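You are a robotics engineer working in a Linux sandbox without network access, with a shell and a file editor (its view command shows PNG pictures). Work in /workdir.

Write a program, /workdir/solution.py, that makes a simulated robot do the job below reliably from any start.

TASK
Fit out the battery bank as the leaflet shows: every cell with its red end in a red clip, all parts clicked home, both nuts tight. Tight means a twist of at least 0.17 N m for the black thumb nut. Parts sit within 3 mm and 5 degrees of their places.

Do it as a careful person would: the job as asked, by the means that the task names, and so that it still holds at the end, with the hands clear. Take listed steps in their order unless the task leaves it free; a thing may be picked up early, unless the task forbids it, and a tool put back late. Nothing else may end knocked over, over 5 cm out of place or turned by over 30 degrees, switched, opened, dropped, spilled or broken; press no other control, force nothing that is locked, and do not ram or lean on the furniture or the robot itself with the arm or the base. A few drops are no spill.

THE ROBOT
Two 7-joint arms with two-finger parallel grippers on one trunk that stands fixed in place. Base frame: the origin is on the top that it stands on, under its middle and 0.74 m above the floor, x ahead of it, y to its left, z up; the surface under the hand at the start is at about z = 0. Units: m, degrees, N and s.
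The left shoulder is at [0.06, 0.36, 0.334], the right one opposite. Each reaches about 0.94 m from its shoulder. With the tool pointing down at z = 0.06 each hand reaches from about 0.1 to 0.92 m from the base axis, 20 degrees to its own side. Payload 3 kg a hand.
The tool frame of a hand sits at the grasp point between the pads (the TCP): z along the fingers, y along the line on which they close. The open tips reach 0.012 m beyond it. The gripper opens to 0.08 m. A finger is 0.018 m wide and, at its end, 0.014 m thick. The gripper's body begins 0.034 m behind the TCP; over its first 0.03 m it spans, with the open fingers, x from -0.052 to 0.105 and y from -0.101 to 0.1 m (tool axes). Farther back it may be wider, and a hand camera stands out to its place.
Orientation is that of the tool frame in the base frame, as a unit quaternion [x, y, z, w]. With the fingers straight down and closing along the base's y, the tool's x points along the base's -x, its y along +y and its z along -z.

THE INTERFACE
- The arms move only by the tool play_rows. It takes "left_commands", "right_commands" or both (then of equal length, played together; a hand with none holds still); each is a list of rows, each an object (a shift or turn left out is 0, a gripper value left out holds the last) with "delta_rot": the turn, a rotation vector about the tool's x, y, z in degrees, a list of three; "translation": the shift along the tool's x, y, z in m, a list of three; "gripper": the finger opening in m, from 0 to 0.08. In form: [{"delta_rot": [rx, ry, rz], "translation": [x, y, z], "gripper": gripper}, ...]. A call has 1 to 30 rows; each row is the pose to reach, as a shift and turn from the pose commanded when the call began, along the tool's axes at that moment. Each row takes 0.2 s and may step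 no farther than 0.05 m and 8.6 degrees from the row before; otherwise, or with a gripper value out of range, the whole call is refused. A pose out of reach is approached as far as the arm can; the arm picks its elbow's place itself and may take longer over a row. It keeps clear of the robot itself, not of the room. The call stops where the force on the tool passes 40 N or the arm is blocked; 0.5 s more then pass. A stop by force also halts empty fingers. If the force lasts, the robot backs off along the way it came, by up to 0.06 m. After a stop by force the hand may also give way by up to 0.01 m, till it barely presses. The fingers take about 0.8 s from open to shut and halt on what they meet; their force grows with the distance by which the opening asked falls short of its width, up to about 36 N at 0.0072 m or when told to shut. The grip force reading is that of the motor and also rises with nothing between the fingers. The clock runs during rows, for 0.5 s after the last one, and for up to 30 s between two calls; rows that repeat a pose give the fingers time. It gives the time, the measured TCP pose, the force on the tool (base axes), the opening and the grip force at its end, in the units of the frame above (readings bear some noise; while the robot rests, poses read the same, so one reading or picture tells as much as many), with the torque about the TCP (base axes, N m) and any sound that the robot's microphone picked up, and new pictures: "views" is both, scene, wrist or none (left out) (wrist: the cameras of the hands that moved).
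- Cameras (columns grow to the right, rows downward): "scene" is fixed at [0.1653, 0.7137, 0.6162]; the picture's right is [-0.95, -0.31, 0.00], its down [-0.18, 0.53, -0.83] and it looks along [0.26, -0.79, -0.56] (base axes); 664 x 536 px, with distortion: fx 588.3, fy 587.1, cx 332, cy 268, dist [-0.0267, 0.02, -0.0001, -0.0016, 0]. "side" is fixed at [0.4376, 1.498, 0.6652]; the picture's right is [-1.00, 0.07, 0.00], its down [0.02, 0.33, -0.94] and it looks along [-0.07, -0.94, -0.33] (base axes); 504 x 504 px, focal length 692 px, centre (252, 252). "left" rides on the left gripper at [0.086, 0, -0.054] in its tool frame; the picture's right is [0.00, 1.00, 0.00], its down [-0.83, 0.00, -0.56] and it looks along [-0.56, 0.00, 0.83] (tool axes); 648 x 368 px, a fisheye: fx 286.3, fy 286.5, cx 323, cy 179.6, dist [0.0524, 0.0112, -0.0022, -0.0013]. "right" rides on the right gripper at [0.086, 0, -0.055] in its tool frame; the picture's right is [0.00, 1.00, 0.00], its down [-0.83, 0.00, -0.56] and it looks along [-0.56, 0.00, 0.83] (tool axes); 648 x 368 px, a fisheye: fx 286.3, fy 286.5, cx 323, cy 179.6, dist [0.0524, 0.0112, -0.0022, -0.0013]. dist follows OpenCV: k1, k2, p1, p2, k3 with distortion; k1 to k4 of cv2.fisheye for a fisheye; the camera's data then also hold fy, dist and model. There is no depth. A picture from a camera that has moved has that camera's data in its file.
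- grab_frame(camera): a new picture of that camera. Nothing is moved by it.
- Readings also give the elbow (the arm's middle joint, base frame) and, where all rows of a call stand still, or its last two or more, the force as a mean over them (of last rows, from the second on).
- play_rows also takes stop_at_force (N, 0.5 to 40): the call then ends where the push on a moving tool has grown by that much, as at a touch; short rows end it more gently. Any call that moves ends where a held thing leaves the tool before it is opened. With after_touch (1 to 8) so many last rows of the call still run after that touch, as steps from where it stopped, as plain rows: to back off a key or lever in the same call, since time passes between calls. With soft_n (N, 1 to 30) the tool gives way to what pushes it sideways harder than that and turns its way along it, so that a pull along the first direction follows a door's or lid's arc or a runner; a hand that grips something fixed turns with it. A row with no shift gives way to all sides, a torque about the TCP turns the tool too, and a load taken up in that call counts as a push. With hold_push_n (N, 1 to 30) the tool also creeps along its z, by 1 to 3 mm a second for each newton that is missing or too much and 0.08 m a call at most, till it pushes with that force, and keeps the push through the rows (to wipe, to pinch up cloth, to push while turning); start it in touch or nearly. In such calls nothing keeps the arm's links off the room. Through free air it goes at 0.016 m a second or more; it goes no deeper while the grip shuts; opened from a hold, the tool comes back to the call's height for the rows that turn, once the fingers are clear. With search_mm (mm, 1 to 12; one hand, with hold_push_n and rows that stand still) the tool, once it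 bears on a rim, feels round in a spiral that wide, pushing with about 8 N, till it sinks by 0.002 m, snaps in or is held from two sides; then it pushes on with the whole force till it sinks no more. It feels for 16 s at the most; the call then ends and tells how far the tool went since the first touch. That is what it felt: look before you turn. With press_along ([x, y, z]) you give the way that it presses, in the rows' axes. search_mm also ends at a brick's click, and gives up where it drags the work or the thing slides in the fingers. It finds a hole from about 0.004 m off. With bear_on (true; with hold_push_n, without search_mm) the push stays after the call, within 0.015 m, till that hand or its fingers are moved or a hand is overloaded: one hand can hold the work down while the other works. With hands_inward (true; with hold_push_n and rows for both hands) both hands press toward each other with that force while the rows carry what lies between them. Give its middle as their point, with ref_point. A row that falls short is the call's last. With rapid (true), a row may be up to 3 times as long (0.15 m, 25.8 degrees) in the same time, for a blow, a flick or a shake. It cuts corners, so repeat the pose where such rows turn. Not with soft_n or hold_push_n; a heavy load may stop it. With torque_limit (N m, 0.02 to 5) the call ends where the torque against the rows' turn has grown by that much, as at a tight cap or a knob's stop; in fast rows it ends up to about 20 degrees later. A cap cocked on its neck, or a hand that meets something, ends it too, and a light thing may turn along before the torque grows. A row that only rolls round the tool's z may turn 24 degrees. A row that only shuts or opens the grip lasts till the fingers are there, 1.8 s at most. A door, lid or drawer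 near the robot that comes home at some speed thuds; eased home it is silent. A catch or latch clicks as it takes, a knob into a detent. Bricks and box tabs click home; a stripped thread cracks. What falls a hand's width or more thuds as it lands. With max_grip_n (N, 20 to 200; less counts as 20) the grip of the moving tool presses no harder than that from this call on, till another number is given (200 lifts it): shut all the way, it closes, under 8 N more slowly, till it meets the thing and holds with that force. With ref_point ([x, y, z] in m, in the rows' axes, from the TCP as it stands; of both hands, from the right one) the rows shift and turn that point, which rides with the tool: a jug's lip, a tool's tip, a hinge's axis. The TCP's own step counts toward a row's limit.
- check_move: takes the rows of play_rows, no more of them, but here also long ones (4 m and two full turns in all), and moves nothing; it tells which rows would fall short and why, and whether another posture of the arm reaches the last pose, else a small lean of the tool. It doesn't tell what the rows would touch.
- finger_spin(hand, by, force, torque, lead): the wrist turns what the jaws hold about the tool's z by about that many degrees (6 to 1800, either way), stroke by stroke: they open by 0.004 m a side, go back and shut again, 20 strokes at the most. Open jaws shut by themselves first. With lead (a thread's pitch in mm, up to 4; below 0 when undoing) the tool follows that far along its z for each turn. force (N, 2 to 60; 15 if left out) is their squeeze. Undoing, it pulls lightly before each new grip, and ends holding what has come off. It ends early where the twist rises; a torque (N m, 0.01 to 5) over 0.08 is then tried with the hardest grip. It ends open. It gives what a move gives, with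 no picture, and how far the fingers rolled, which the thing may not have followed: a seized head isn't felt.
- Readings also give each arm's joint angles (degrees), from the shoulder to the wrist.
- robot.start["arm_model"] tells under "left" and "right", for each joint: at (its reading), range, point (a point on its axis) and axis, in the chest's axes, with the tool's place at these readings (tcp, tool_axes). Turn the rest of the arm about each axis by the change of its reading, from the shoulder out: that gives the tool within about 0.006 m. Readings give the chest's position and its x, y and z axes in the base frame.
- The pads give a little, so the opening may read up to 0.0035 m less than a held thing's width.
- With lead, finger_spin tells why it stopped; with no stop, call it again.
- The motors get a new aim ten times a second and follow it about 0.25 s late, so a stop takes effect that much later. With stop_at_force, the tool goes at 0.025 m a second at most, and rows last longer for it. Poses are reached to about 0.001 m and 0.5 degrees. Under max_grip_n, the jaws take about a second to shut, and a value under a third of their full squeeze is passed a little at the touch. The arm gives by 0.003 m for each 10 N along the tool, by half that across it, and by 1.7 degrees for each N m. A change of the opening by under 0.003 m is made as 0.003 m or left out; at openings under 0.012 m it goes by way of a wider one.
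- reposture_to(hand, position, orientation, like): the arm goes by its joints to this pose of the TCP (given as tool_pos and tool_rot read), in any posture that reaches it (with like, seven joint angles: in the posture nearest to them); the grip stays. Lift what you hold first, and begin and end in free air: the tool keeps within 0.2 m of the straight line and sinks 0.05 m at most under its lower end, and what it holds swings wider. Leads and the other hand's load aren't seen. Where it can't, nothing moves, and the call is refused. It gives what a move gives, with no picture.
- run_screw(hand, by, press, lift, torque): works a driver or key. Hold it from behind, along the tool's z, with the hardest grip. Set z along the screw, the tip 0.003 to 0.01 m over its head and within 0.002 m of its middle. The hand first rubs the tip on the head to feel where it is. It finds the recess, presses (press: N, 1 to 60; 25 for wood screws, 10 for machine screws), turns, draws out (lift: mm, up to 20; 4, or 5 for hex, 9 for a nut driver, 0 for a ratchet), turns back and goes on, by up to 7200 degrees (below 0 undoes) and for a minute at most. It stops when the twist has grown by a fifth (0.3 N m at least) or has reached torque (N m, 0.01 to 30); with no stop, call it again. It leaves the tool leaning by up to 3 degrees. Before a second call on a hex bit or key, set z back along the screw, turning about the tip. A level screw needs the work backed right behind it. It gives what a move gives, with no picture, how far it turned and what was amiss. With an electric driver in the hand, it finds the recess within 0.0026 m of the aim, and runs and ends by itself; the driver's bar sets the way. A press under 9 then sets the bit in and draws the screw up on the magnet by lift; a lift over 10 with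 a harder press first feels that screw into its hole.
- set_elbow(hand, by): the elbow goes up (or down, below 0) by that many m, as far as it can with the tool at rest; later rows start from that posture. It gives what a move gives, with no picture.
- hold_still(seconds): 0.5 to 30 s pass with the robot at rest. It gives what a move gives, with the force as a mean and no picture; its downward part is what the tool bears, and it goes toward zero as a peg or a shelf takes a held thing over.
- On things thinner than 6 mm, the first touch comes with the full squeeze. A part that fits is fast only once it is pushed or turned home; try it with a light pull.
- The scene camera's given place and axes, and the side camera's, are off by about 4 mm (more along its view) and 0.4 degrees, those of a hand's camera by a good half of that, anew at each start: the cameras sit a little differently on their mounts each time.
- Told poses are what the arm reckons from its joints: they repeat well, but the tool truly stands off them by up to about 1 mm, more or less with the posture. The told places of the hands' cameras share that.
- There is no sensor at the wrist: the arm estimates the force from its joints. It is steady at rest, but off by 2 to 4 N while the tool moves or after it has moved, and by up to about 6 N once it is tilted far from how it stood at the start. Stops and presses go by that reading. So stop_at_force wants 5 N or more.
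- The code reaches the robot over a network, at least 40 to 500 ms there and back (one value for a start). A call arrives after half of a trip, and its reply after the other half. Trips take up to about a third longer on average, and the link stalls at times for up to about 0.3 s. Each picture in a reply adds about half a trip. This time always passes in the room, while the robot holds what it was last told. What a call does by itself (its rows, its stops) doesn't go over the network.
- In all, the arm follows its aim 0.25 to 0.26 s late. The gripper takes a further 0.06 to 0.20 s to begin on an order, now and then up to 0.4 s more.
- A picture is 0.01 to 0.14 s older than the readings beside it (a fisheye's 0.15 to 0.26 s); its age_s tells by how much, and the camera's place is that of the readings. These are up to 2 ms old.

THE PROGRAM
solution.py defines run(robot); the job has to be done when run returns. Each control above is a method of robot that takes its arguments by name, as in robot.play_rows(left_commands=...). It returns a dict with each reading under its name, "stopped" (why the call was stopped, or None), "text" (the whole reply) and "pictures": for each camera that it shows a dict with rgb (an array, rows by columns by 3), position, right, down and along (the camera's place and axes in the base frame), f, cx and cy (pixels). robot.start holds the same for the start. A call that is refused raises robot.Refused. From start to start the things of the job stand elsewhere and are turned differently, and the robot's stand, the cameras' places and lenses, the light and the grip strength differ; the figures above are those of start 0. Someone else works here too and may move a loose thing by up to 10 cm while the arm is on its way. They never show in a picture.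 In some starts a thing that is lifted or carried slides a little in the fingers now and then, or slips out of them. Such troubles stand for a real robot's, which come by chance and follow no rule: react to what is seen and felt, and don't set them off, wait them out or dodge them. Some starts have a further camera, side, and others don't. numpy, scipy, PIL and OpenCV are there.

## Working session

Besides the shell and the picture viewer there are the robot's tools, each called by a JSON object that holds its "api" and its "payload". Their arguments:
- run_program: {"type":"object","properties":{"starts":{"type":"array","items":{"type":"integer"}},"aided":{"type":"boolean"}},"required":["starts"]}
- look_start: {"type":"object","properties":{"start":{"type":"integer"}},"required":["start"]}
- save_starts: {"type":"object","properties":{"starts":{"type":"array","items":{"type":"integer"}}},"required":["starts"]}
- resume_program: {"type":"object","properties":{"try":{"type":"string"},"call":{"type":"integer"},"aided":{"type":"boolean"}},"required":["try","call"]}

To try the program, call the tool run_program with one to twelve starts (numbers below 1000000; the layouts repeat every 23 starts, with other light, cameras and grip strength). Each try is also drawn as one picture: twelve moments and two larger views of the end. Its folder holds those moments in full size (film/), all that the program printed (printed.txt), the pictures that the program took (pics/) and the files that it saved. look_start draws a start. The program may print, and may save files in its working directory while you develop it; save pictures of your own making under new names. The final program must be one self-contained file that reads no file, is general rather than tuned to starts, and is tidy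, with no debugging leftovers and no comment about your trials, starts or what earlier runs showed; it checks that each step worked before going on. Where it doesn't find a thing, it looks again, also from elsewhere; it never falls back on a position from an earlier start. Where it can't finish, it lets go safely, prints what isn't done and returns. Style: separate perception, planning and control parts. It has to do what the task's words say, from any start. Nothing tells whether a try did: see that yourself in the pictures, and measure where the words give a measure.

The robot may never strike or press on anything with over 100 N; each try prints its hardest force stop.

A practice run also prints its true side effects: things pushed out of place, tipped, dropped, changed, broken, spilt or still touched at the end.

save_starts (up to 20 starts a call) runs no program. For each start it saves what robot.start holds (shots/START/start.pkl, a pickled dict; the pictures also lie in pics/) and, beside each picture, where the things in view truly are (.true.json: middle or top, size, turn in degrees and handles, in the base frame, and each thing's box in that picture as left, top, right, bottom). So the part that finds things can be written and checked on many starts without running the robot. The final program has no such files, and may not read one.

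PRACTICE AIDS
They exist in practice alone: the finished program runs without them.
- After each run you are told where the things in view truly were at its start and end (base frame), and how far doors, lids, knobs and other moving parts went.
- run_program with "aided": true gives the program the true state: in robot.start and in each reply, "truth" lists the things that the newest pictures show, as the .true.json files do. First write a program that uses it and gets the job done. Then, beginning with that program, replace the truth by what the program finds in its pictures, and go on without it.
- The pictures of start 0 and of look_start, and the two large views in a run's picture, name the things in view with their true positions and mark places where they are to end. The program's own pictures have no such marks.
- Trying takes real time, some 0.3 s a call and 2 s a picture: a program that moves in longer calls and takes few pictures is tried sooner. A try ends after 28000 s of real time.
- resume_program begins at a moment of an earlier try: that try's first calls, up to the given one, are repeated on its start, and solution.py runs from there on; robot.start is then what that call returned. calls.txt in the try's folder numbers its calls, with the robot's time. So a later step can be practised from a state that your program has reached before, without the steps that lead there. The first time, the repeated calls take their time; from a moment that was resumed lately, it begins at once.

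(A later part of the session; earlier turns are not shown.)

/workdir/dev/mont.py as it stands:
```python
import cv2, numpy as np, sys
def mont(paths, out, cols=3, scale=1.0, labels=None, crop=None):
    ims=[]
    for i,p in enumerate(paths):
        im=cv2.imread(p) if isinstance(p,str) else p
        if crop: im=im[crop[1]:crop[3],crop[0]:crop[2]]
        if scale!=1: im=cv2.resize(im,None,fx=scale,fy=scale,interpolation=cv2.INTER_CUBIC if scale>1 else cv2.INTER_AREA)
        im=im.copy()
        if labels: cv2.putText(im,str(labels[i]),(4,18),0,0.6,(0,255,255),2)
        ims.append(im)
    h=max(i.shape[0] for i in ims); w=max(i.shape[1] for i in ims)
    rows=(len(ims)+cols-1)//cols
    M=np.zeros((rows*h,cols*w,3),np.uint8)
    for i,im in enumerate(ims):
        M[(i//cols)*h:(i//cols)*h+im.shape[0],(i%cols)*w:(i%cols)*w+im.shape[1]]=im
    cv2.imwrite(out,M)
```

View /workdir/view/m0.png

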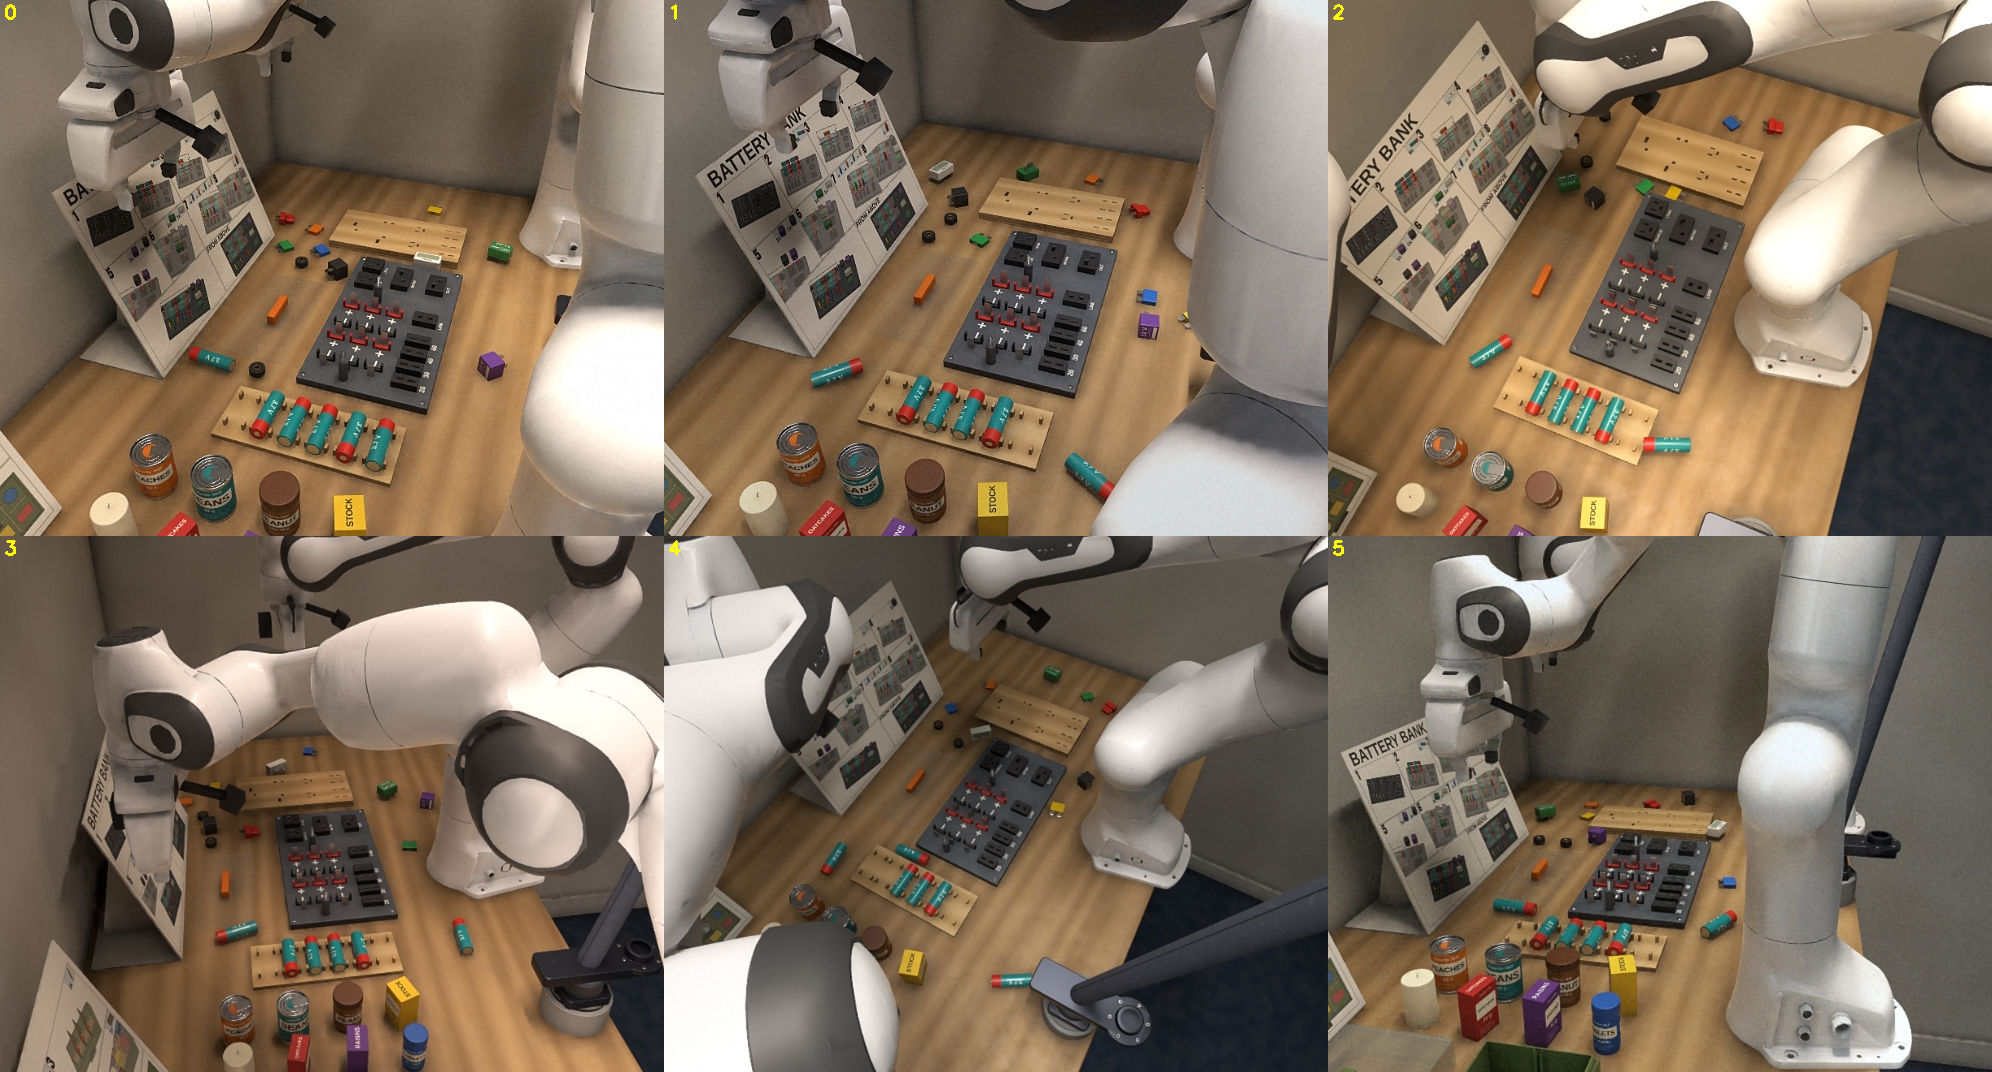

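```bash
cd /workdir; cat > dev/truth.py <<'E'
import json,glob
def things(i):
    out={}
    L=[]
    for f in sorted(glob.glob(f'/workdir/shots/{i}/pics/*.true.json')):
        for t in json.load(open(f))['things']:
            key=(t['name'],tuple(t.get('centre',t.get('top',[]))))
            if key not in out: out[key]=t
    return list(out.values())
if __name__=='__main__':
    for i in range(23):
        print('---',i)
        for t in sorted(things(i),key=lambda t:t['name']):
            print('  ',t['name'][:14],t.get('centre'),t['yaw'],t['tilt'],{k:v for k,v in t.items() if k not in('name','centre','yaw','tilt','size','box','foot_top_z')} or '', end=';')
        print()
E
python3 dev/truth.py
```

```text
--- 0
   battery cell [0.262, 0.245, 0.018] -90.0 4 ;   battery cell [0.3, 0.245, 0.018] 90.0 4 ;   battery cell [0.34, 0.245, 0.018] -90.0 4 ;   battery cell [0.378, 0.245, 0.018] -90.0 4 ;   battery cell [0.416, 0.245, 0.018] 90.0 4 ;   battery cell [0.54, 0.168, 0.011] -4.0 0 ;   black relay [0.438, -0.107, 0.014] 52.0 90 ;   blue fuse [0.492, -0.172, 0.005] 50.0 90 ;   cell cover [0.493, 0.03, 0.011] -90.0 0 ;   charging modul [0.162, -0.257, 0.015] -14.0 0 ;   green fuse [0.563, -0.164, 0.005] 48.0 90 ;   isolator link [0.601, -0.261, 0.008] -162.0 96 ;   orange fuse [0.531, -0.245, 0.005] -10.0 90 ;   purple relay [0.142, 0.051, 0.014] -137.0 90 ;   volt meter [0.286, -0.182, 0.014] 178.0 0 ;   yellow fuse [0.311, -0.406, 0.005] -95.0 90 ;
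--- 1
   battery cell [0.171, 0.183, 0.011] 151.0 0 ;   battery cell [0.3, 0.145, 0.018] 90.0 4 ;   battery cell [0.34, 0.145, 0.018] -90.0 4 ;   battery cell [0.378, 0.145, 0.018] -90.0 4 ;   battery cell [0.416, 0.145, 0.018] 90.0 4 ;   battery cell [0.54, 0.129, 0.011] -135.0 0 ;   black relay [0.539, -0.336, 0.014] 37.0 90 ;   blue fuse [0.155, -0.171, 0.005] -177.0 90 ;   cell cover [0.493, -0.07, 0.011] -90.0 0 ;   charging modul [0.438, -0.472, 0.015] 53.0 180 ;   green fuse [0.456, -0.235, 0.005] -108.0 90 ;   isolator link [0.203, -0.408, 0.008] -142.0 96 ;   orange fuse [0.304, -0.496, 0.005] 166.0 90 ;   purple relay [0.143, -0.098, 0.014] -82.0 90 ;   volt meter [0.603, -0.414, 0.014] -108.0 0 ;   yellow fuse [0.082, -0.139, 0.005] 42.0 90 ;
--- 2
   battery cell [0.157, -0.104, 0.015] 22.0 35 ;   battery cell [0.25, -0.105, 0.018] 90.0 4 ;   battery cell [0.29, -0.105, 0.018] -90.0 4 ;   battery cell [0.328, -0.105, 0.018] -90.0 4 ;   battery cell [0.366, -0.105, 0.018] 90.0 4 ;   battery cell [0.473, -0.139, 0.011] -121.0 171 ;   black relay [0.438, -0.472, 0.014] -110.0 90 ;   black thumb nu [0.489, -0.54, 0.008] -55.0 0 ;   blue fuse [0.263, -0.737, 0.005] -121.0 90 ;   cell cover [0.452, -0.281, 0.011] -88.0 0 ;   charging modul [0.496, -0.478, 0.015] -143.0 0 ;   green fuse [0.371, -0.531, 0.005] -22.0 90 ;   isolator link [0.187, -0.753, 0.008] -168.0 96 ;   purple relay [0.075, -0.638, 0.014] -172.0 90 ;   volt meter [0.567, -0.645, 0.014] -164.0 0 ;   yellow fuse [0.307, -0.533, 0.005] 174.0 90 ;
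--- 3
   battery cell [0.122, -0.168, 0.011] -95.0 0 ;   battery cell [0.3, -0.155, 0.018] 90.0 4 ;   battery cell [0.34, -0.155, 0.018] -90.0 4 ;   battery cell [0.378, -0.155, 0.018] -90.0 4 ;   battery cell [0.416, -0.155, 0.018] 90.0 4 ;   battery cell [0.498, -0.235, 0.01] 16.0 168 ;   black relay [0.537, -0.553, 0.014] -172.0 90 ;   blue fuse [0.298, -0.849, 0.005] 163.0 90 ;   cell cover [0.514, -0.36, 0.011] -93.0 0 ;   charging modul [0.153, -0.628, 0.015] 28.0 0 ;   green fuse [0.147, -0.44, 0.005] -103.0 90 ;   isolator link [0.463, -0.527, 0.008] -170.0 96 ;   orange fuse [0.595, -0.668, 0.005] -96.0 90 ;   purple relay [0.073, -0.582, 0.014] -113.0 90 ;   volt meter [0.385, -0.766, 0.013] 32.0 90 ;   yellow fuse [0.536, -0.716, 0.005] -4.0 90 ;
--- 4
   battery cell [0.108, 0.009, 0.011] 31.0 0 ;   battery cell [0.3, -0.055, 0.018] 90.0 4 ;   battery cell [0.34, -0.055, 0.018] -90.0 4 ;   battery cell [0.378, -0.055, 0.018] -90.0 4 ;   battery cell [0.399, -0.113, 0.01] -176.0 27 ;   battery cell [0.532, -0.029, 0.011] 97.0 0 ;   black relay [0.171, -0.452, 0.014] -21.0 90 ;   blue fuse [0.55, -0.508, 0.005] -122.0 90 ;   cell cover [0.497, -0.268, 0.011] -87.0 0 ;   charging modul [0.379, -0.726, 0.015] 174.0 0 ;   green fuse [0.266, -0.703, 0.005] 137.0 90 ;   isolator link [0.205, -0.694, 0.008] 71.0 96 ;   orange fuse [0.511, -0.623, 0.005] 20.0 90 ;   purple relay [0.135, -0.596, 0.014] -154.0 90 ;   volt meter [0.446, -0.465, 0.013] -136.0 90 ;   yellow fuse [0.192, -0.355, 0.005] 101.0 90 ;
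--- 5
   battery cell [0.165, 0.154, 0.011] -120.0 0 ;   battery cell [0.3, 0.245, 0.018] 90.0 4 ;   battery cell [0.34, 0.245, 0.018] -90.0 4 ;   battery cell [0.378, 0.245, 0.018] -90.0 4 ;   battery cell [0.416, 0.245, 0.018] 90.0 4 ;   battery cell [0.497, 0.164, 0.011] 177.0 0 ;   black relay [0.301, -0.427, 0.014] -154.0 90 ;   blue fuse [0.17, -0.007, 0.005] 9.0 90 ;   cell cover [0.507, 0.024, 0.011] -87.0 0 ;   charging modul [0.598, -0.257, 0.015] 47.0 0 ;   green fuse [0.108, -0.061, 0.005] -20.0 90 ;   isolator link [0.384, -0.375, 0.008] 148.0 96 ;   orange fuse [0.521, -0.358, 0.005] -93.0 90 ;   purple relay [0.45, -0.146, 0.014] 74.0 90 ;   volt meter [0.214, -0.228, 0.014] -104.0 0 ;   yellow fuse [0.511, -0.281, 0.005] -23.0 90 ;
--- 6
   battery cell [0.119, 0.153, 0.011] -109.0 0 ;   battery cell [0.3, 0.245, 0.018] 90.0 4 ;   battery cell [0.34, 0.245, 0.018] -90.0 4 ;   battery cell [0.378, 0.245, 0.018] -90.0 4 ;   battery cell [0.416, 0.245, 0.018] 90.0 4 ;   battery cell [0.537, 0.216, 0.011] 96.0 0 ;   black relay [0.2, 0.085, 0.014] -87.0 90 ;   blue fuse [0.287, -0.354, 0.005] 71.0 90 ;   cell cover [0.493, 0.03, 0.011] -90.0 0 ;   charging modul [0.387, -0.383, 0.015] -24.0 0 ;   green fuse [0.459, -0.393, 0.005] 84.0 90 ;   isolator link [0.232, -0.185, 0.016] -133.0 90 ;   orange fuse [0.105, -0.135, 0.005] 153.0 90 ;   purple relay [0.501, -0.192, 0.014] 48.0 90 ;   volt meter [0.105, -0.034, 0.014] -80.0 0 ;   yellow fuse [0.484, -0.297, 0.023] 90.0 0 ;
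--- 7
   battery cell [0.167, -0.006, 0.011] 61.0 0 ;   battery cell [0.215, -0.125, 0.01] 17.0 27 ;   battery cell [0.34, -0.055, 0.018] -90.0 4 ;   battery cell [0.378, -0.055, 0.018] -90.0 4 ;   battery cell [0.416, -0.055, 0.018] 90.0 4 ;   battery cell [0.454, -0.055, 0.018] -90.0 4 ;   black relay [0.06, -0.561, 0.014] 169.0 90 ;   blue fuse [0.52, -0.684, 0.005] 24.0 90 ;   cell cover [0.506, -0.274, 0.011] -90.0 0 ;   charging modul [0.329, -0.696, 0.015] -109.0 0 ;   green fuse [0.553, -0.506, 0.005] 83.0 90 ;   isolator link [0.462, -0.417, 0.008] 165.0 96 ;   orange fuse [0.145, -0.6, 0.005] -176.0 90 ;   purple relay [0.179, -0.416, 0.014] 162.0 90 ;   volt meter [0.513, -0.49, 0.013] 81.0 90 ;   yellow fuse [0.421, -0.721, 0.005] 111.0 90 ;
--- 8
   battery cell [0.119, -0.209, 0.011] 19.0 0 ;   battery cell [0.3, -0.155, 0.018] 90.0 4 ;   battery cell [0.34, -0.155, 0.018] -90.0 4 ;   battery cell [0.378, -0.155, 0.018] -90.0 4 ;   battery cell [0.416, -0.155, 0.018] 90.0 4 ;   battery cell [0.507, -0.183, 0.011] 64.0 0 ;   black relay [0.194, -0.463, 0.014] 44.0 90 ;   blue fuse [0.364, -0.767, 0.005] 94.0 90 ;   cell cover [0.486, -0.39, 0.011] -92.0 0 ;   charging modul [0.367, -0.586, 0.014] 180.0 40 ;   green fuse [0.069, -0.554, 0.005] -178.0 90 ;   isolator link [0.546, -0.719, 0.008] -106.0 96 ;   orange fuse [0.174, -0.766, 0.005] -20.0 90 ;   purple relay [0.436, -0.758, 0.014] 157.0 90 ;   volt meter [0.518, -0.62, 0.013] -125.0 90 ;   yellow fuse [0.117, -0.647, 0.005] -92.0 90 ;
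--- 9
   battery cell [0.209, -0.24, 0.015] 7.0 7 ;   battery cell [0.3, -0.255, 0.018] 90.0 4 ;   battery cell [0.34, -0.255, 0.018] -90.0 4 ;   battery cell [0.378, -0.255, 0.018] -90.0 4 ;   battery cell [0.416, -0.255, 0.018] 90.0 4 ;   battery cell [0.439, -0.352, 0.01] -47.0 81 ;   black relay [0.137, -0.771, 0.014] -48.0 90 ;   blue fuse [0.178, -0.657, 0.005] 86.0 90 ;   cell cover [0.485, -0.489, 0.011] -89.0 0 ;   charging modul [0.534, -0.737, 0.015] 71.0 0 ;   green fuse [0.378, -0.883, 0.005] -43.0 90 ;   isolator link [0.243, -0.685, 0.008] -176.0 96 ;   orange fuse [0.162, -0.449, 0.005] -102.0 90 ;   purple relay [0.438, -0.874, 0.014] -62.0 90 ;   volt meter [0.435, -0.633, 0.014] -4.0 0 ;   yellow fuse [0.426, -0.673, 0.005] 99.0 90 ;
--- 10
   battery cell [0.139, -0.219, 0.011] 34.0 0 ;   battery cell [0.25, -0.205, 0.018] 90.0 4 ;   battery cell [0.29, -0.205, 0.018] -90.0 4 ;   battery cell [0.328, -0.205, 0.018] -90.0 4 ;   battery cell [0.366, -0.205, 0.018] 90.0 4 ;   battery cell [0.443, -0.283, 0.011] 7.0 0 ;   black relay [0.488, -0.816, 0.014] 156.0 90 ;   blue fuse [0.143, -0.667, 0.005] 104.0 90 ;   cell cover [0.444, -0.429, 0.011] -85.0 0 ;   charging modul [0.435, -0.619, 0.013] -53.0 90 ;   green fuse [0.085, -0.567, 0.005] -105.0 90 ;   isolator link [0.273, -0.81, 0.008] 120.0 96 ;   orange fuse [0.415, -0.864, 0.005] 27.0 90 ;   purple relay [0.097, -0.495, 0.014] 115.0 90 ;   volt meter [0.046, -0.77, 0.014] 67.0 0 ;   yellow fuse [0.123, -0.751, 0.005] 38.0 90 ;
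--- 11
   battery cell [0.213, 0.271, 0.011] -113.0 0 ;   battery cell [0.3, 0.245, 0.018] 90.0 4 ;   battery cell [0.34, 0.245, 0.018] -90.0 4 ;   battery cell [0.378, 0.245, 0.018] -90.0 4 ;   battery cell [0.416, 0.245, 0.018] 90.0 4 ;   battery cell [0.459, 0.155, 0.011] -176.0 0 ;   black relay [0.5, -0.362, 0.014] -175.0 90 ;   blue fuse [0.412, -0.184, 0.005] -55.0 90 ;   cell cover [0.514, 0.012, 0.011] -88.0 0 ;   charging modul [0.374, -0.43, 0.015] -150.0 0 ;   green fuse [0.291, -0.398, 0.005] -88.0 90 ;   isolator link [0.605, -0.279, 0.008] 20.0 96 ;   orange fuse [0.115, -0.211, 0.005] -63.0 90 ;   purple relay [0.309, -0.183, 0.018] 88.0 43 ;   volt meter [0.368, -0.358, 0.013] -5.0 90 ;   yellow fuse [0.234, -0.184, 0.012] -91.0 80 ;
--- 12
   battery cell [0.082, 0.127, 0.011] -147.0 0 ;   battery cell [0.3, 0.145, 0.018] 90.0 4 ;   battery cell [0.34, 0.145, 0.018] -90.0 4 ;   battery cell [0.378, 0.145, 0.018] -90.0 4 ;   battery cell [0.416, 0.145, 0.018] 90.0 4 ;   battery cell [0.498, 0.026, 0.011] -163.0 0 ;   black relay [0.141, -0.115, 0.014] 159.0 90 ;   blue fuse [0.268, -0.46, 0.005] 66.0 90 ;   cell cover [0.507, -0.121, 0.011] -88.0 0 ;   charging modul [0.414, -0.493, 0.015] -3.0 0 ;   green fuse [0.591, -0.43, 0.005] 91.0 90 ;   isolator link [0.51, -0.371, 0.008] 133.0 96 ;   orange fuse [0.099, -0.471, 0.005] -20.0 90 ;   purple relay [0.383, -0.549, 0.014] 51.0 90 ;   volt meter [0.376, -0.281, 0.013] 0.0 43 ;   yellow fuse [0.1, -0.207, 0.005] -108.0 90 ;
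--- 13
   battery cell [0.164, 0.133, 0.011] 111.0 0 ;   battery cell [0.3, 0.145, 0.018] 90.0 4 ;   battery cell [0.34, 0.145, 0.018] -90.0 4 ;   battery cell [0.378, 0.145, 0.018] -90.0 4 ;   battery cell [0.471, 0.072, 0.011] 5.0 0 ;   battery cell [0.582, 0.147, 0.011] 66.0 0 ;   black relay [0.219, -0.504, 0.014] -96.0 90 ;   blue fuse [0.552, -0.215, 0.005] -83.0 90 ;   cell cover [0.493, -0.07, 0.011] -90.0 0 ;   charging modul [0.187, -0.221, 0.013] 76.0 90 ;   green fuse [0.423, -0.191, 0.005] -92.0 90 ;   isolator link [0.553, -0.343, 0.008] -134.0 96 ;   orange fuse [0.2, -0.438, 0.005] 25.0 90 ;   purple relay [0.392, -0.502, 0.014] 29.0 90 ;   volt meter [0.442, -0.249, 0.013] 98.0 90 ;   yellow fuse [0.294, -0.484, 0.005] 158.0 90 ;
--- 14
   battery cell [0.262, -0.255, 0.018] -90.0 4 ;   battery cell [0.3, -0.255, 0.018] 90.0 4 ;   battery cell [0.34, -0.255, 0.018] -90.0 4 ;   battery cell [0.378, -0.255, 0.018] -90.0 4 ;   battery cell [0.416, -0.255, 0.018] 90.0 4 ;   battery cell [0.535, -0.247, 0.011] -115.0 0 ;   black relay [0.507, -0.751, 0.014] -12.0 90 ;   blue fuse [0.517, -0.683, 0.005] -55.0 90 ;   cell cover [0.496, -0.448, 0.011] -94.0 0 ;   charging modul [0.138, -0.644, 0.015] -139.0 0 ;   green fuse [0.184, -0.796, 0.005] 55.0 90 ;   isolator link [0.533, -0.821, 0.008] 40.0 96 ;   orange fuse [0.452, -0.677, 0.005] 171.0 90 ;   purple relay [0.314, -0.905, 0.014] -103.0 90 ;   volt meter [0.056, -0.79, 0.014] 82.0 0 ;   yellow fuse [0.176, -0.722, 0.005] -34.0 90 ;
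--- 15
   battery cell [0.099, 0.089, 0.011] 85.0 0 ;   battery cell [0.3, 0.245, 0.018] 90.0 4 ;   battery cell [0.34, 0.245, 0.018] -90.0 4 ;   battery cell [0.378, 0.245, 0.018] -90.0 4 ;   battery cell [0.416, 0.245, 0.018] 90.0 4 ;   battery cell [0.454, 0.245, 0.018] -90.0 4 ;   black relay [0.205, -0.417, 0.014] -25.0 90 ;   blue fuse [0.136, 0.0, 0.005] 113.0 90 ;   cell cover [0.502, 0.042, 0.011] -88.0 0 ;   charging modul [0.351, -0.185, 0.02] -156.0 3 ;   green fuse [0.186, 0.059, 0.005] -34.0 90 ;   isolator link [0.106, -0.142, 0.008] -25.0 96 ;   orange fuse [0.095, -0.219, 0.005] 161.0 90 ;   purple relay [0.362, -0.442, 0.014] 29.0 90 ;   volt meter [0.457, -0.375, 0.014] 104.0 0 ;   yellow fuse [0.131, -0.057, 0.005] 170.0 90 ;
--- 16
   battery cell [0.159, 0.121, 0.011] -151.0 0 ;   battery cell [0.3, 0.145, 0.018] 90.0 4 ;   battery cell [0.34, 0.145, 0.018] -90.0 4 ;   battery cell [0.378, 0.145, 0.018] -90.0 4 ;   battery cell [0.416, 0.145, 0.018] 90.0 4 ;   battery cell [0.454, 0.145, 0.018] -90.0 4 ;   black relay [0.191, -0.303, 0.014] 74.0 90 ;   blue fuse [0.549, -0.308, 0.005] -11.0 90 ;   cell cover [0.494, -0.036, 0.011] -72.0 0 ;   charging modul [0.236, -0.517, 0.015] 103.0 0 ;   green fuse [0.128, -0.173, 0.005] 175.0 90 ;   isolator link [0.125, -0.114, 0.008] 63.0 96 ;   orange fuse [0.161, -0.432, 0.005] -9.0 90 ;   purple relay [0.167, -0.24, 0.014] 111.0 90 ;   volt meter [0.518, -0.432, 0.013] 95.0 90 ;   yellow fuse [0.298, -0.471, 0.005] 31.0 90 ;
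--- 17
   battery cell [0.179, -0.254, 0.011] -84.0 0 ;   battery cell [0.3, -0.255, 0.018] 90.0 4 ;   battery cell [0.34, -0.255, 0.018] -90.0 4 ;   battery cell [0.378, -0.255, 0.018] -90.0 4 ;   battery cell [0.416, -0.255, 0.019] 90.0 4 ;   battery cell [0.573, -0.254, 0.011] 91.0 142 ;   black relay [0.188, -0.703, 0.014] -41.0 90 ;   blue fuse [0.166, -0.641, 0.005] -98.0 90 ;   cell cover [0.49, -0.465, 0.011] -86.0 0 ;   charging modul [0.419, -0.685, 0.018] -50.0 13 ;   green fuse [0.155, -0.811, 0.005] -81.0 90 ;   isolator link [0.382, -0.901, 0.008] -84.0 96 ;   orange fuse [0.229, -0.898, 0.005] 163.0 90 ;   purple relay [0.157, -0.474, 0.014] 159.0 90 ;   volt meter [0.523, -0.785, 0.013] -141.0 90 ;   yellow fuse [0.488, -0.666, 0.005] -108.0 90 ;
--- 18
   battery cell [0.141, 0.112, 0.011] 120.0 0 ;   battery cell [0.3, 0.245, 0.018] 90.0 4 ;   battery cell [0.34, 0.245, 0.018] -90.0 4 ;   battery cell [0.378, 0.245, 0.018] -90.0 4 ;   battery cell [0.416, 0.245, 0.018] 90.0 4 ;   battery cell [0.512, 0.232, 0.011] 84.0 0 ;   black relay [0.188, -0.23, 0.014] 72.0 90 ;   blue fuse [0.358, -0.391, 0.005] 72.0 90 ;   cell cover [0.502, 0.016, 0.011] -98.0 0 ;   charging modul [0.204, 0.011, 0.017] 22.0 8 ;   green fuse [0.455, -0.151, 0.005] 26.0 90 ;   isolator link [0.587, -0.338, 0.008] 51.0 96 ;   orange fuse [0.508, -0.264, 0.005] 153.0 90 ;   purple relay [0.163, -0.131, 0.014] 130.0 90 ;   volt meter [0.298, -0.365, 0.013] 42.0 90 ;   yellow fuse [0.184, -0.31, 0.005] 75.0 90 ;
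--- 19
   battery cell [0.165, 0.163, 0.011] 135.0 0 ;   battery cell [0.3, 0.145, 0.018] 90.0 4 ;   battery cell [0.34, 0.145, 0.018] -90.0 4 ;   battery cell [0.378, 0.145, 0.018] -90.0 4 ;   battery cell [0.416, 0.145, 0.019] 90.0 4 ;   battery cell [0.533, 0.071, 0.011] 58.0 44 ;   black relay [0.112, -0.124, 0.014] -65.0 90 ;   blue fuse [0.423, -0.229, 0.005] 98.0 90 ;   cell cover [0.499, -0.088, 0.011] -89.0 0 ;   charging modul [0.553, -0.468, 0.015] -120.0 0 ;   green fuse [0.353, -0.285, 0.01] -72.0 64 ;   isolator link [0.215, -0.281, 0.012] -108.0 107 ;   orange fuse [0.525, -0.255, 0.005] 67.0 90 ;   purple relay [0.152, -0.466, 0.014] -155.0 90 ;   volt meter [0.308, -0.513, 0.014] -19.0 0 ;   yellow fuse [0.173, 0.024, 0.005] -153.0 90 ;
--- 20
   battery cell [0.168, 0.226, 0.011] 2.0 0 ;   battery cell [0.3, 0.245, 0.018] 90.0 4 ;   battery cell [0.34, 0.245, 0.018] -90.0 4 ;   battery cell [0.378, 0.245, 0.018] -90.0 4 ;   battery cell [0.416, 0.245, 0.019] 90.0 4 ;   battery cell [0.574, 0.23, 0.011] 90.0 165 ;   black relay [0.14, -0.011, 0.014] -158.0 90 ;   blue fuse [0.174, -0.093, 0.005] -147.0 90 ;   cell cover [0.502, 0.039, 0.011] -86.0 0 ;   charging modul [0.529, -0.335, 0.015] 13.0 0 ;   green fuse [0.165, -0.214, 0.005] -135.0 90 ;   isolator link [0.487, -0.113, 0.008] 104.0 96 ;   orange fuse [0.328, -0.356, 0.005] 12.0 90 ;   purple relay [0.553, -0.26, 0.014] 40.0 90 ;   volt meter [0.442, -0.169, 0.013] -139.0 90 ;   yellow fuse [0.194, 0.048, 0.005] 164.0 90 ;
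--- 21
   battery cell [0.145, -0.096, 0.011] -30.0 0 ;   battery cell [0.3, -0.155, 0.018] 90.0 4 ;   battery cell [0.34, -0.155, 0.018] -90.0 4 ;   battery cell [0.378, -0.155, 0.018] -90.0 4 ;   battery cell [0.416, -0.155, 0.018] 90.0 4 ;   battery cell [0.545, -0.195, 0.011] -67.0 65 ;   black relay [0.319, -0.585, 0.014] -8.0 90 ;   blue fuse [0.176, -0.612, 0.005] 157.0 90 ;   cell cover [0.496, -0.375, 0.011] -87.0 0 ;   charging modul [0.418, -0.746, 0.015] 177.0 0 ;   green fuse [0.486, -0.584, 0.005] 170.0 90 ;   isolator link [0.455, -0.529, 0.008] 43.0 96 ;   orange fuse [0.596, -0.688, 0.005] -60.0 90 ;   purple relay [0.399, -0.805, 0.014] 109.0 90 ;   volt meter [0.232, -0.81, 0.014] 62.0 0 ;   yellow fuse [0.153, -0.448, 0.005] 28.0 90 ;
--- 22
   battery cell [0.119, 0.063, 0.011] 36.0 0 ;   battery cell [0.3, 0.145, 0.018] 90.0 4 ;   battery cell [0.34, 0.145, 0.018] -90.0 4 ;   battery cell [0.378, 0.145, 0.018] -90.0 4 ;   battery cell [0.416, 0.145, 0.018] 90.0 4 ;   battery cell [0.511, 0.093, 0.011] -144.0 0 ;   black relay [0.174, -0.458, 0.014] -139.0 90 ;   blue fuse [0.242, -0.486, 0.005] -143.0 90 ;   cell cover [0.497, -0.072, 0.011] -88.0 0 ;   charging modul [0.331, -0.447, 0.018] 99.0 12 ;   green fuse [0.054, -0.24, 0.005] -116.0 90 ;   isolator link [0.456, -0.459, 0.008] -35.0 96 ;   orange fuse [0.3, -0.503, 0.005] 83.0 90 ;   purple relay [0.595, -0.407, 0.014] 54.0 90 ;   volt meter [0.461, -0.241, 0.014] -130.0 0 ;   yellow fuse [0.145, -0.129, 0.005] 112.0 90 ;
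```

View /workdir/view/m1.png

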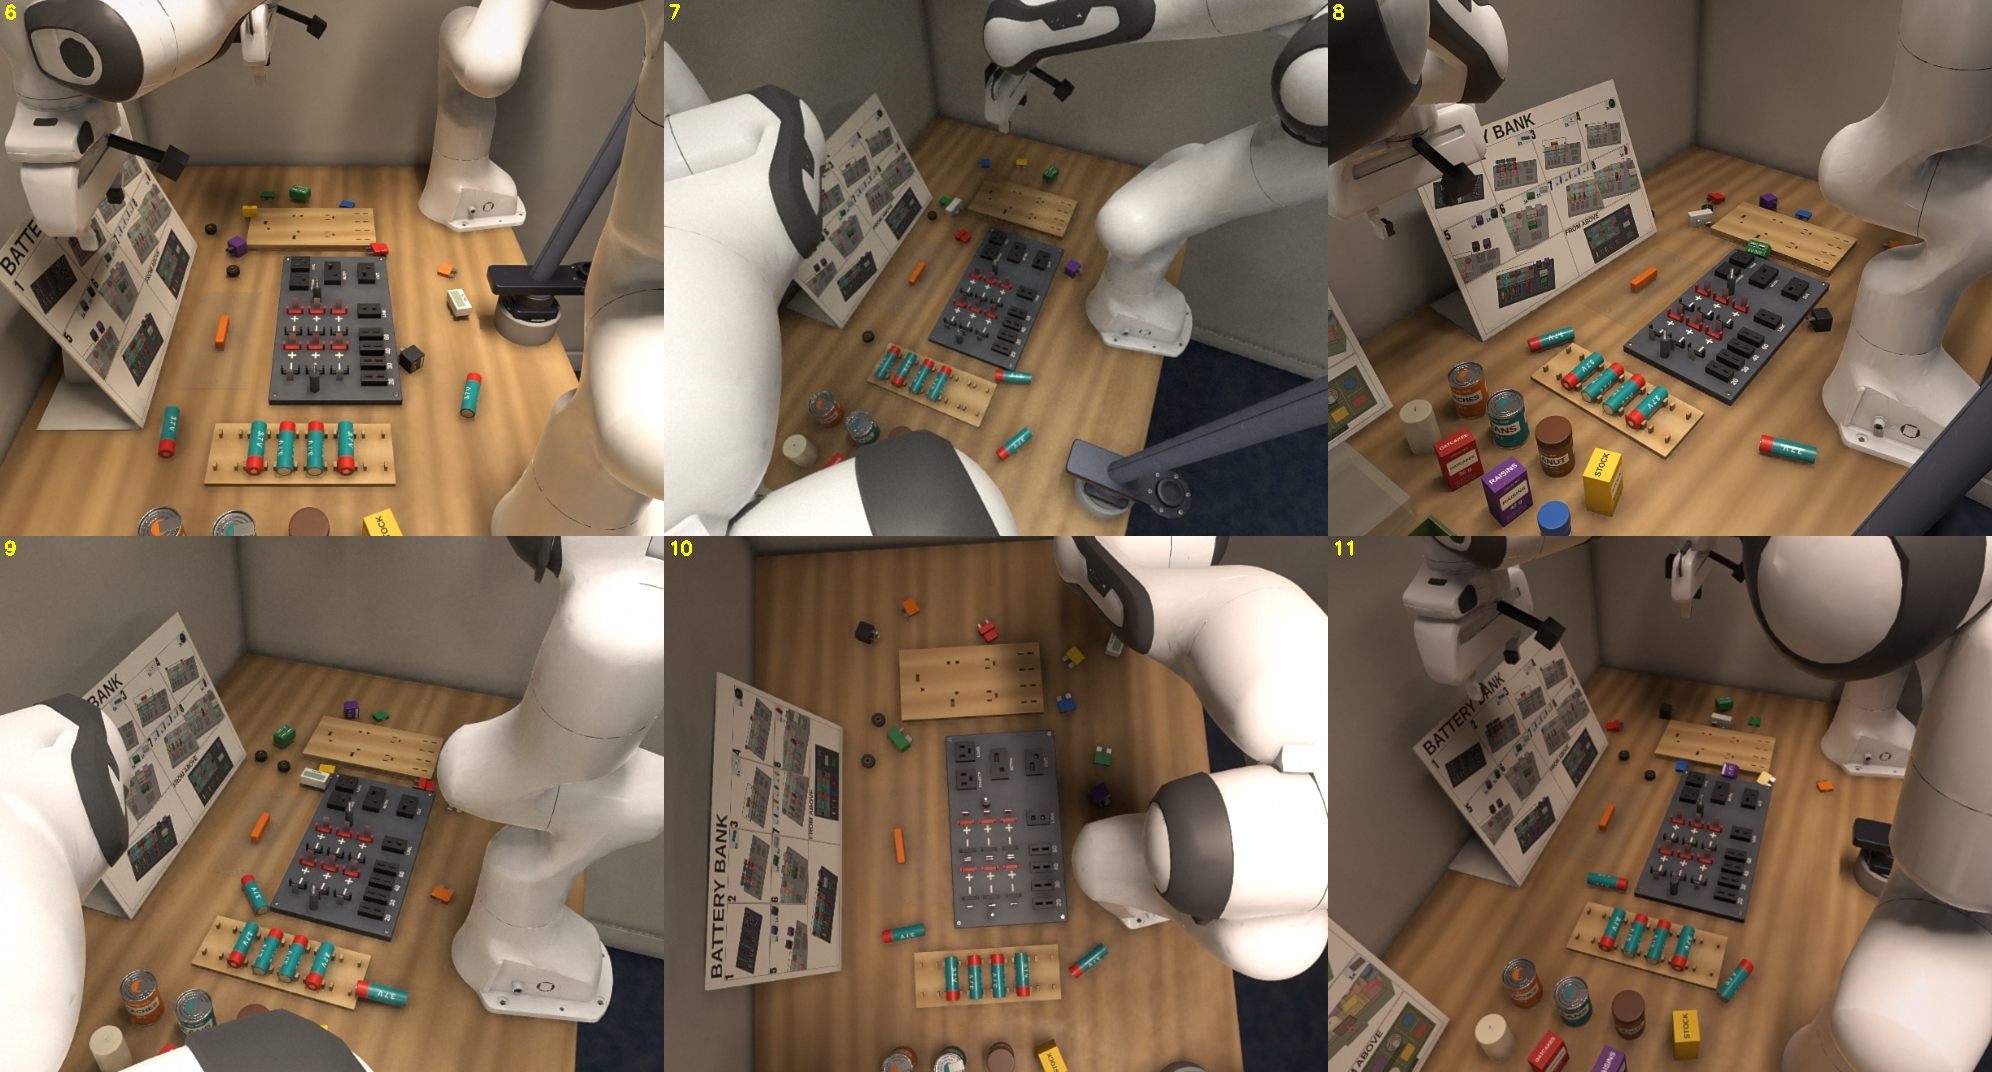

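{"api": "look_start", "payload": {"start": 10}}

```text
time: 0.0
left_tool_pos: [0.4852, -0.0053, 0.2777]
left_tool_rot: [0.0, 1.0, 0.0, 0.0]
left_ft_force: [0.0, 0.0, 0.0]
left_wrist_torque: [0.0, 0.0, 0.0]
left_width: 0.0801
left_gripper_force: 0.0
left_joint angles: [36.3, 5.5, 4.5, 120.1, -0.5, 54.5, 41.1]
left_elbow: [0.146, 0.289, 0.6412]
right_tool_pos: [0.0696, -0.7795, 0.2701]
right_tool_rot: [0.0, 1.0, 0.001, 0.0]
right_ft_force: [0.0, 0.0, 0.0]
right_wrist_torque: [0.0, 0.0, 0.0]
right_width: 0.0801
right_gripper_force: 0.1
right_joint angles: [-89.3, -17.4, 0.5, 147.3, 0.2, 50.2, -88.9]
right_elbow: [0.061, -0.3441, 0.66]
chest position: [0.0, -0.0001, 0.334]
chest axes: [[1.0, 0.0004, 0.0], [-0.0004, 1.0, 0.0], [0.0, 0.0, 1.0]]
pictures: runs/003_start10/pics/000_scene.png, runs/003_start10/pics/000_right.png, runs/003_start10/pics/000_left.png, runs/003_start10/pics/000_side.png
```

```bash
cd /workdir; cat shots/2/pics/*.true.json | python3 -c "
import sys,re
s=sys.stdin.read()
i=s.find('black thumb'); print(s[i-10:i+250])"; ls; ls pics
```

```text
{"name": "black thumb nut", "centre": [0.489, -0.54, 0.008], "size": [0.024, 0.024, 0.015], "yaw": -55.0, "tilt": 0, "foot_top_z": [0.0, 0.015], "box": [23, 23, 43, 46]}]}{"time_s": 0.0, "things": [{"name": "cell cover", "centre": [0.452, -0.281, 0.011], "size
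dev
pics
runs
shots
start0
view
```

View /workdir/runs/003_start10/pics/000_scene.png

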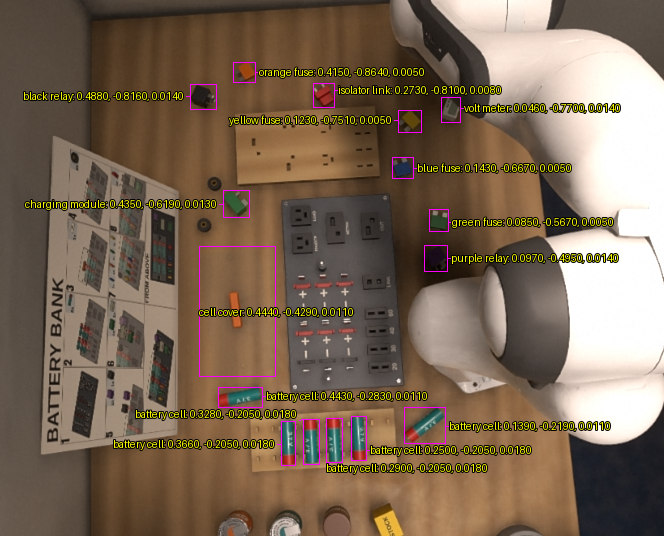

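```bash
cd /workdir; cat > dev/lib0.py <<'E'
import numpy as np, pickle
from scipy.spatial.transform import Rotation as Rot, Slerp
class A:
    def __init__(s,robot):
        s.r=robot; s.last=robot.start
        s.cmd={h:(np.array(robot.start[h+'_tool_pos']),Rot.from_quat(robot.start[h+'_tool_rot'])) for h in('left','right')}
        s.n=0; s.log=[]
    def rows(s,h,p,R,g=None,step=0.04,ang=8.0):
        p0,R0=s.cmd[h]
        d=R0.inv().apply(np.array(p)-p0); rv=(R0.inv()*R).as_rotvec(degrees=True)
        n=int(max(1,np.ceil(np.linalg.norm(d)/step),np.ceil(np.linalg.norm(rv)/ang)))
        out=[]
        for i in range(1,n+1):
            r={'translation':list(map(float,d*i/n)),'delta_rot':list(map(float,rv*i/n))}
            if g is not None: r['gripper']=g
            out.append(r)
        return out
    def go(s,h,p,R,g=None,step=0.04,**k):
        rows=s.rows(h,p,R,g,step)
        while len(rows)>30:
            p0,R0=s.cmd[h]; r=rows[29]
            s.go(h,p0+R0.apply(r['translation']),R0*Rot.from_rotvec(r['delta_rot'],degrees=True),g,step*1.01)
            rows=s.rows(h,p,R,g,step)
        s.last=s.r.play_rows(**{h+'_commands':rows},**k)
        if s.last['stopped']:
            print('STOP',s.last['stopped']); s.cmd[h]=(np.array(s.last[h+'_tool_pos']),Rot.from_quat(s.last[h+'_tool_rot']))
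        else: s.cmd[h]=(np.array(p,float),R)
        return s.last
    def shot(s,cam,name):
        r=s.r.grab_frame(camera=cam)
        pickle.dump(r,open(name+'.pkl','wb'))
        return r
DOWN=Rot.from_quat([0,1,0,0])
def tool(yaw=0,pitch=0):
    # pitch>0 tips the fingers toward the tool's +x (camera side)
    return Rot.from_euler('z',yaw,degrees=True)*DOWN*Rot.from_euler('y',pitch,degrees=True)
E
cat dev/lib0.py > solution.py; cat >> solution.py <<'E'
def run(robot):
    a=A(robot)
    print(a.go('right',[0.35,-0.45,0.35],tool())['text'])
    # leaflet: camera looks along +x and down
    k=0
    for y in (0.10,-0.06):
      for (x,z) in ((0.52,0.27),(0.50,0.17)):
        a.go('left',[x,y,z],tool(0,-25)); a.shot('left',f'leaf{k}'); k+=1
    k=0
    for y in (0.12,0.04,-0.04,-0.12,-0.25):
        r=a.go('left',[0.385,y,0.10],tool(0,34)); a.shot('left',f'board{k}'); k+=1
    print(r['text'])
    r=a.go('left',[0.385,0.0,0.3],tool(0,34)); r=a.shot('left',f'board{k}'); k+=1
    print(r['text']); print(r.keys())
E
```

```text
(no output)
```

{"api": "run_program", "payload": {"starts": [0], "aided": true}}

```text
start 0: the program ran to its end; ended at 23 s after 21 calls; force stops 0; side effects: none; picture: runs/004_start0/film.png
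truly, at the start (base frame, m): cell cover middle [0.493, 0.03, 0.011], turned -90.0 degrees; yellow fuse middle [0.311, -0.406, 0.005], turned -95.0 degrees; green fuse middle [0.563, -0.164, 0.005], turned 48.0 degrees; orange fuse middle [0.531, -0.245, 0.005], turned -10.0 degrees; blue fuse middle [0.492, -0.172, 0.005], turned 50.0 degrees; black relay middle [0.438, -0.107, 0.014], turned 52.0 degrees; purple relay middle [0.142, 0.051, 0.014], turned -137.0 degrees; volt meter middle [0.286, -0.182, 0.014], turned 178.0 degrees; charging module middle [0.162, -0.257, 0.015], turned -14.0 degrees; isolator link middle [0.601, -0.261, 0.008], turned -162.0 degrees; battery cell middle [0.262, 0.245, 0.018], turned -90.0 degrees; battery cell middle [0.3, 0.245, 0.018], turned 90.0 degrees; battery cell middle [0.34, 0.245, 0.018], turned -90.0 degrees; battery cell middle [0.378, 0.245, 0.018], turned -90.0 degrees; battery cell middle [0.416, 0.245, 0.018], turned 90.0 degrees; battery cell middle [0.54, 0.168, 0.011], turned -4.0 degrees
truly, at the end (base frame, m): cell cover middle [0.493, 0.03, 0.011], turned -90.0 degrees; yellow fuse middle [0.311, -0.406, 0.005], turned -95.0 degrees; green fuse middle [0.563, -0.164, 0.005], turned 48.0 degrees; orange fuse middle [0.531, -0.245, 0.005], turned -10.0 degrees; blue fuse middle [0.492, -0.172, 0.005], turned 50.0 degrees; black relay middle [0.438, -0.107, 0.014], turned 52.0 degrees; purple relay middle [0.142, 0.051, 0.014], turned -137.0 degrees; volt meter middle [0.286, -0.182, 0.014], turned 178.0 degrees; charging module middle [0.162, -0.257, 0.015], turned -14.0 degrees; isolator link middle [0.601, -0.261, 0.008], turned -162.0 degrees; battery cell middle [0.262, 0.245, 0.018], turned -90.0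 degrees; battery cell middle [0.3, 0.245, 0.018], turned 90.0 degrees; battery cell middle [0.34, 0.245, 0.018], turned -90.0 degrees; battery cell middle [0.378, 0.245, 0.018], turned -90.0 degrees; battery cell middle [0.416, 0.245, 0.018], turned 90.0 degrees; battery cell middle [0.54, 0.168, 0.011], turned -4.0 degrees
time: 2.3
left_tool_pos: [0.5983, 0.1576, 0.2866]
left_tool_rot: [0.0, 1.0, 0.0, 0.0]
left_ft_force: [0.1, -0.3, -0.4]
left_wrist_torque: [0.09, 0.01, 0.01]
left_width: 0.0801
left_gripper_force: 0.0
left_joint angles: [16.1, 7.2, 4.6, 116.4, -0.7, 56.4, 21.1]
left_elbow: [0.1749, 0.3201, 0.6369]
right_tool_pos: [0.3492, -0.449, 0.3492]
right_tool_rot: [-0.004, 1.0, 0.001, 0.0]
right_ft_force: [5.2, 5.8, -2.0]
right_wrist_torque: [-0.12, 0.47, 0.12]
right_width: 0.0801
right_gripper_force: 0.1
right_joint angles: [-6.3, -47.5, -9.5, 156.8, -7.3, 70.5, -10.8]
right_elbow: [-0.119, -0.3539, 0.6071]
right joints allow a turn about the tool's z of: [190.0, -250.0]
chest position: [-0.0001, -0.0001, 0.3338]
chest axes: [[1.0, 0.0, 0.0], [0.0, 1.0, 0.0], [0.0, 0.0, 1.0]]
time: 19.6
left_tool_pos: [0.385, -0.2495, 0.0997]
left_tool_rot: [0.001, 0.956, 0.003, -0.293]
left_ft_force: [0.0, 3.8, -0.4]
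left_wrist_torque: [-0.21, 0.17, 0.33]
left_width: 0.0801
left_gripper_force: 0.0
left_joint angles: [35.0, 59.6, 30.9, 68.9, 1.5, 76.2, 56.0]
left_elbow: [0.288, 0.1491, 0.433]
right_tool_pos: [0.3494, -0.4494, 0.3497]
right_tool_rot: [-0.001, 1.0, -0.003, -0.001]
right_ft_force: [3.0, 4.5, 0.6]
right_wrist_torque: [-0.23, 0.41, -0.09]
right_width: 0.0801
right_gripper_force: 0.0
right_joint angles: [-6.5, -47.5, -9.2, 156.7, -7.5, 70.5, -10.2]
right_elbow: [-0.1179, -0.3529, 0.6082]
left joints allow a turn about the tool's z of: [290.0, -70.0]
chest position: [-0.0001, -0.0001, 0.3338]
chest axes: [[1.0, 0.0, 0.0], [0.0, 1.0, -0.0001], [0.0, 0.0001, 1.0]]
taken
dict_keys(['stopped', 'text', 'taken', 'truth', 'pictures'])
```

```bash
cd /workdir; ls runs/004_start0 runs/004_start0/pics; cat runs/004_start0/calls.txt | cut -c1-200; python3 -c "
import sys,glob; sys.path.insert(0,'dev')
from mont import *
f=sorted(glob.glob('runs/004_start0/pics/*left.png'))
print(f)
mont([cv2.rotate(cv2.imread(x),cv2.ROTATE_180) for x in f[-10:-6]],'view/a.png',2,1.5)
mont([cv2.rotate(cv2.imread(x),cv2.ROTATE_180) for x in f[-6:]],'view/b.png',2,1.5)
"
```

```text
runs/004_start0:
board0.pkl
board1.pkl
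board2.pkl
board3.pkl
board4.pkl
board5.pkl
calls.txt
film
film.png
leaf0.pkl
leaf1.pkl
leaf2.pkl
leaf3.pkl
pics
printed.txt
solution.py

runs/004_start0/pics:
000_left.json
000_left.png
000_right.json
000_right.png
000_scene.json
000_scene.png
000_side.json
000_side.png
003_left.json
003_left.png
006_left.json
006_left.png
008_left.json
008_left.png
010_left.json
010_left.png
013_left.json
013_left.png
015_left.json
015_left.png
017_left.json
017_left.png
019_left.json
019_left.png
022_left.json
022_left.png
024_left.json
024_left.png
1 2.3 s play_rows
2 4.0 s play_rows
3 4.3 s grab_frame
4 5.8 s play_rows
5 6.1 s grab_frame
6 8.0 s play_rows
7 8.3 s grab_frame
8 9.8 s play_rows
9 10.1 s grab_frame
10 12.7 s play_rows
11 12.9 s grab_frame
12 14.3 s play_rows
13 14.5 s grab_frame
14 15.9 s play_rows
15 16.2 s grab_frame
16 17.5 s play_rows
17 17.8 s grab_frame
18 19.6 s play_rows
19 19.8 s grab_frame
20 22.6 s play_rows
21 22.9 s grab_frame
['runs/004_start0/pics/000_left.png', 'runs/004_start0/pics/003_left.png', 'runs/004_start0/pics/006_left.png', 'runs/004_start0/pics/008_left.png', 'runs/004_start0/pics/010_left.png', 'runs/004_start0/pics/013_left.png', 'runs/004_start0/pics/015_left.png', 'runs/004_start0/pics/017_left.png', 'runs/004_start0/pics/019_left.png', 'runs/004_start0/pics/022_left.png', 'runs/004_start0/pics/024_left.png']
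```

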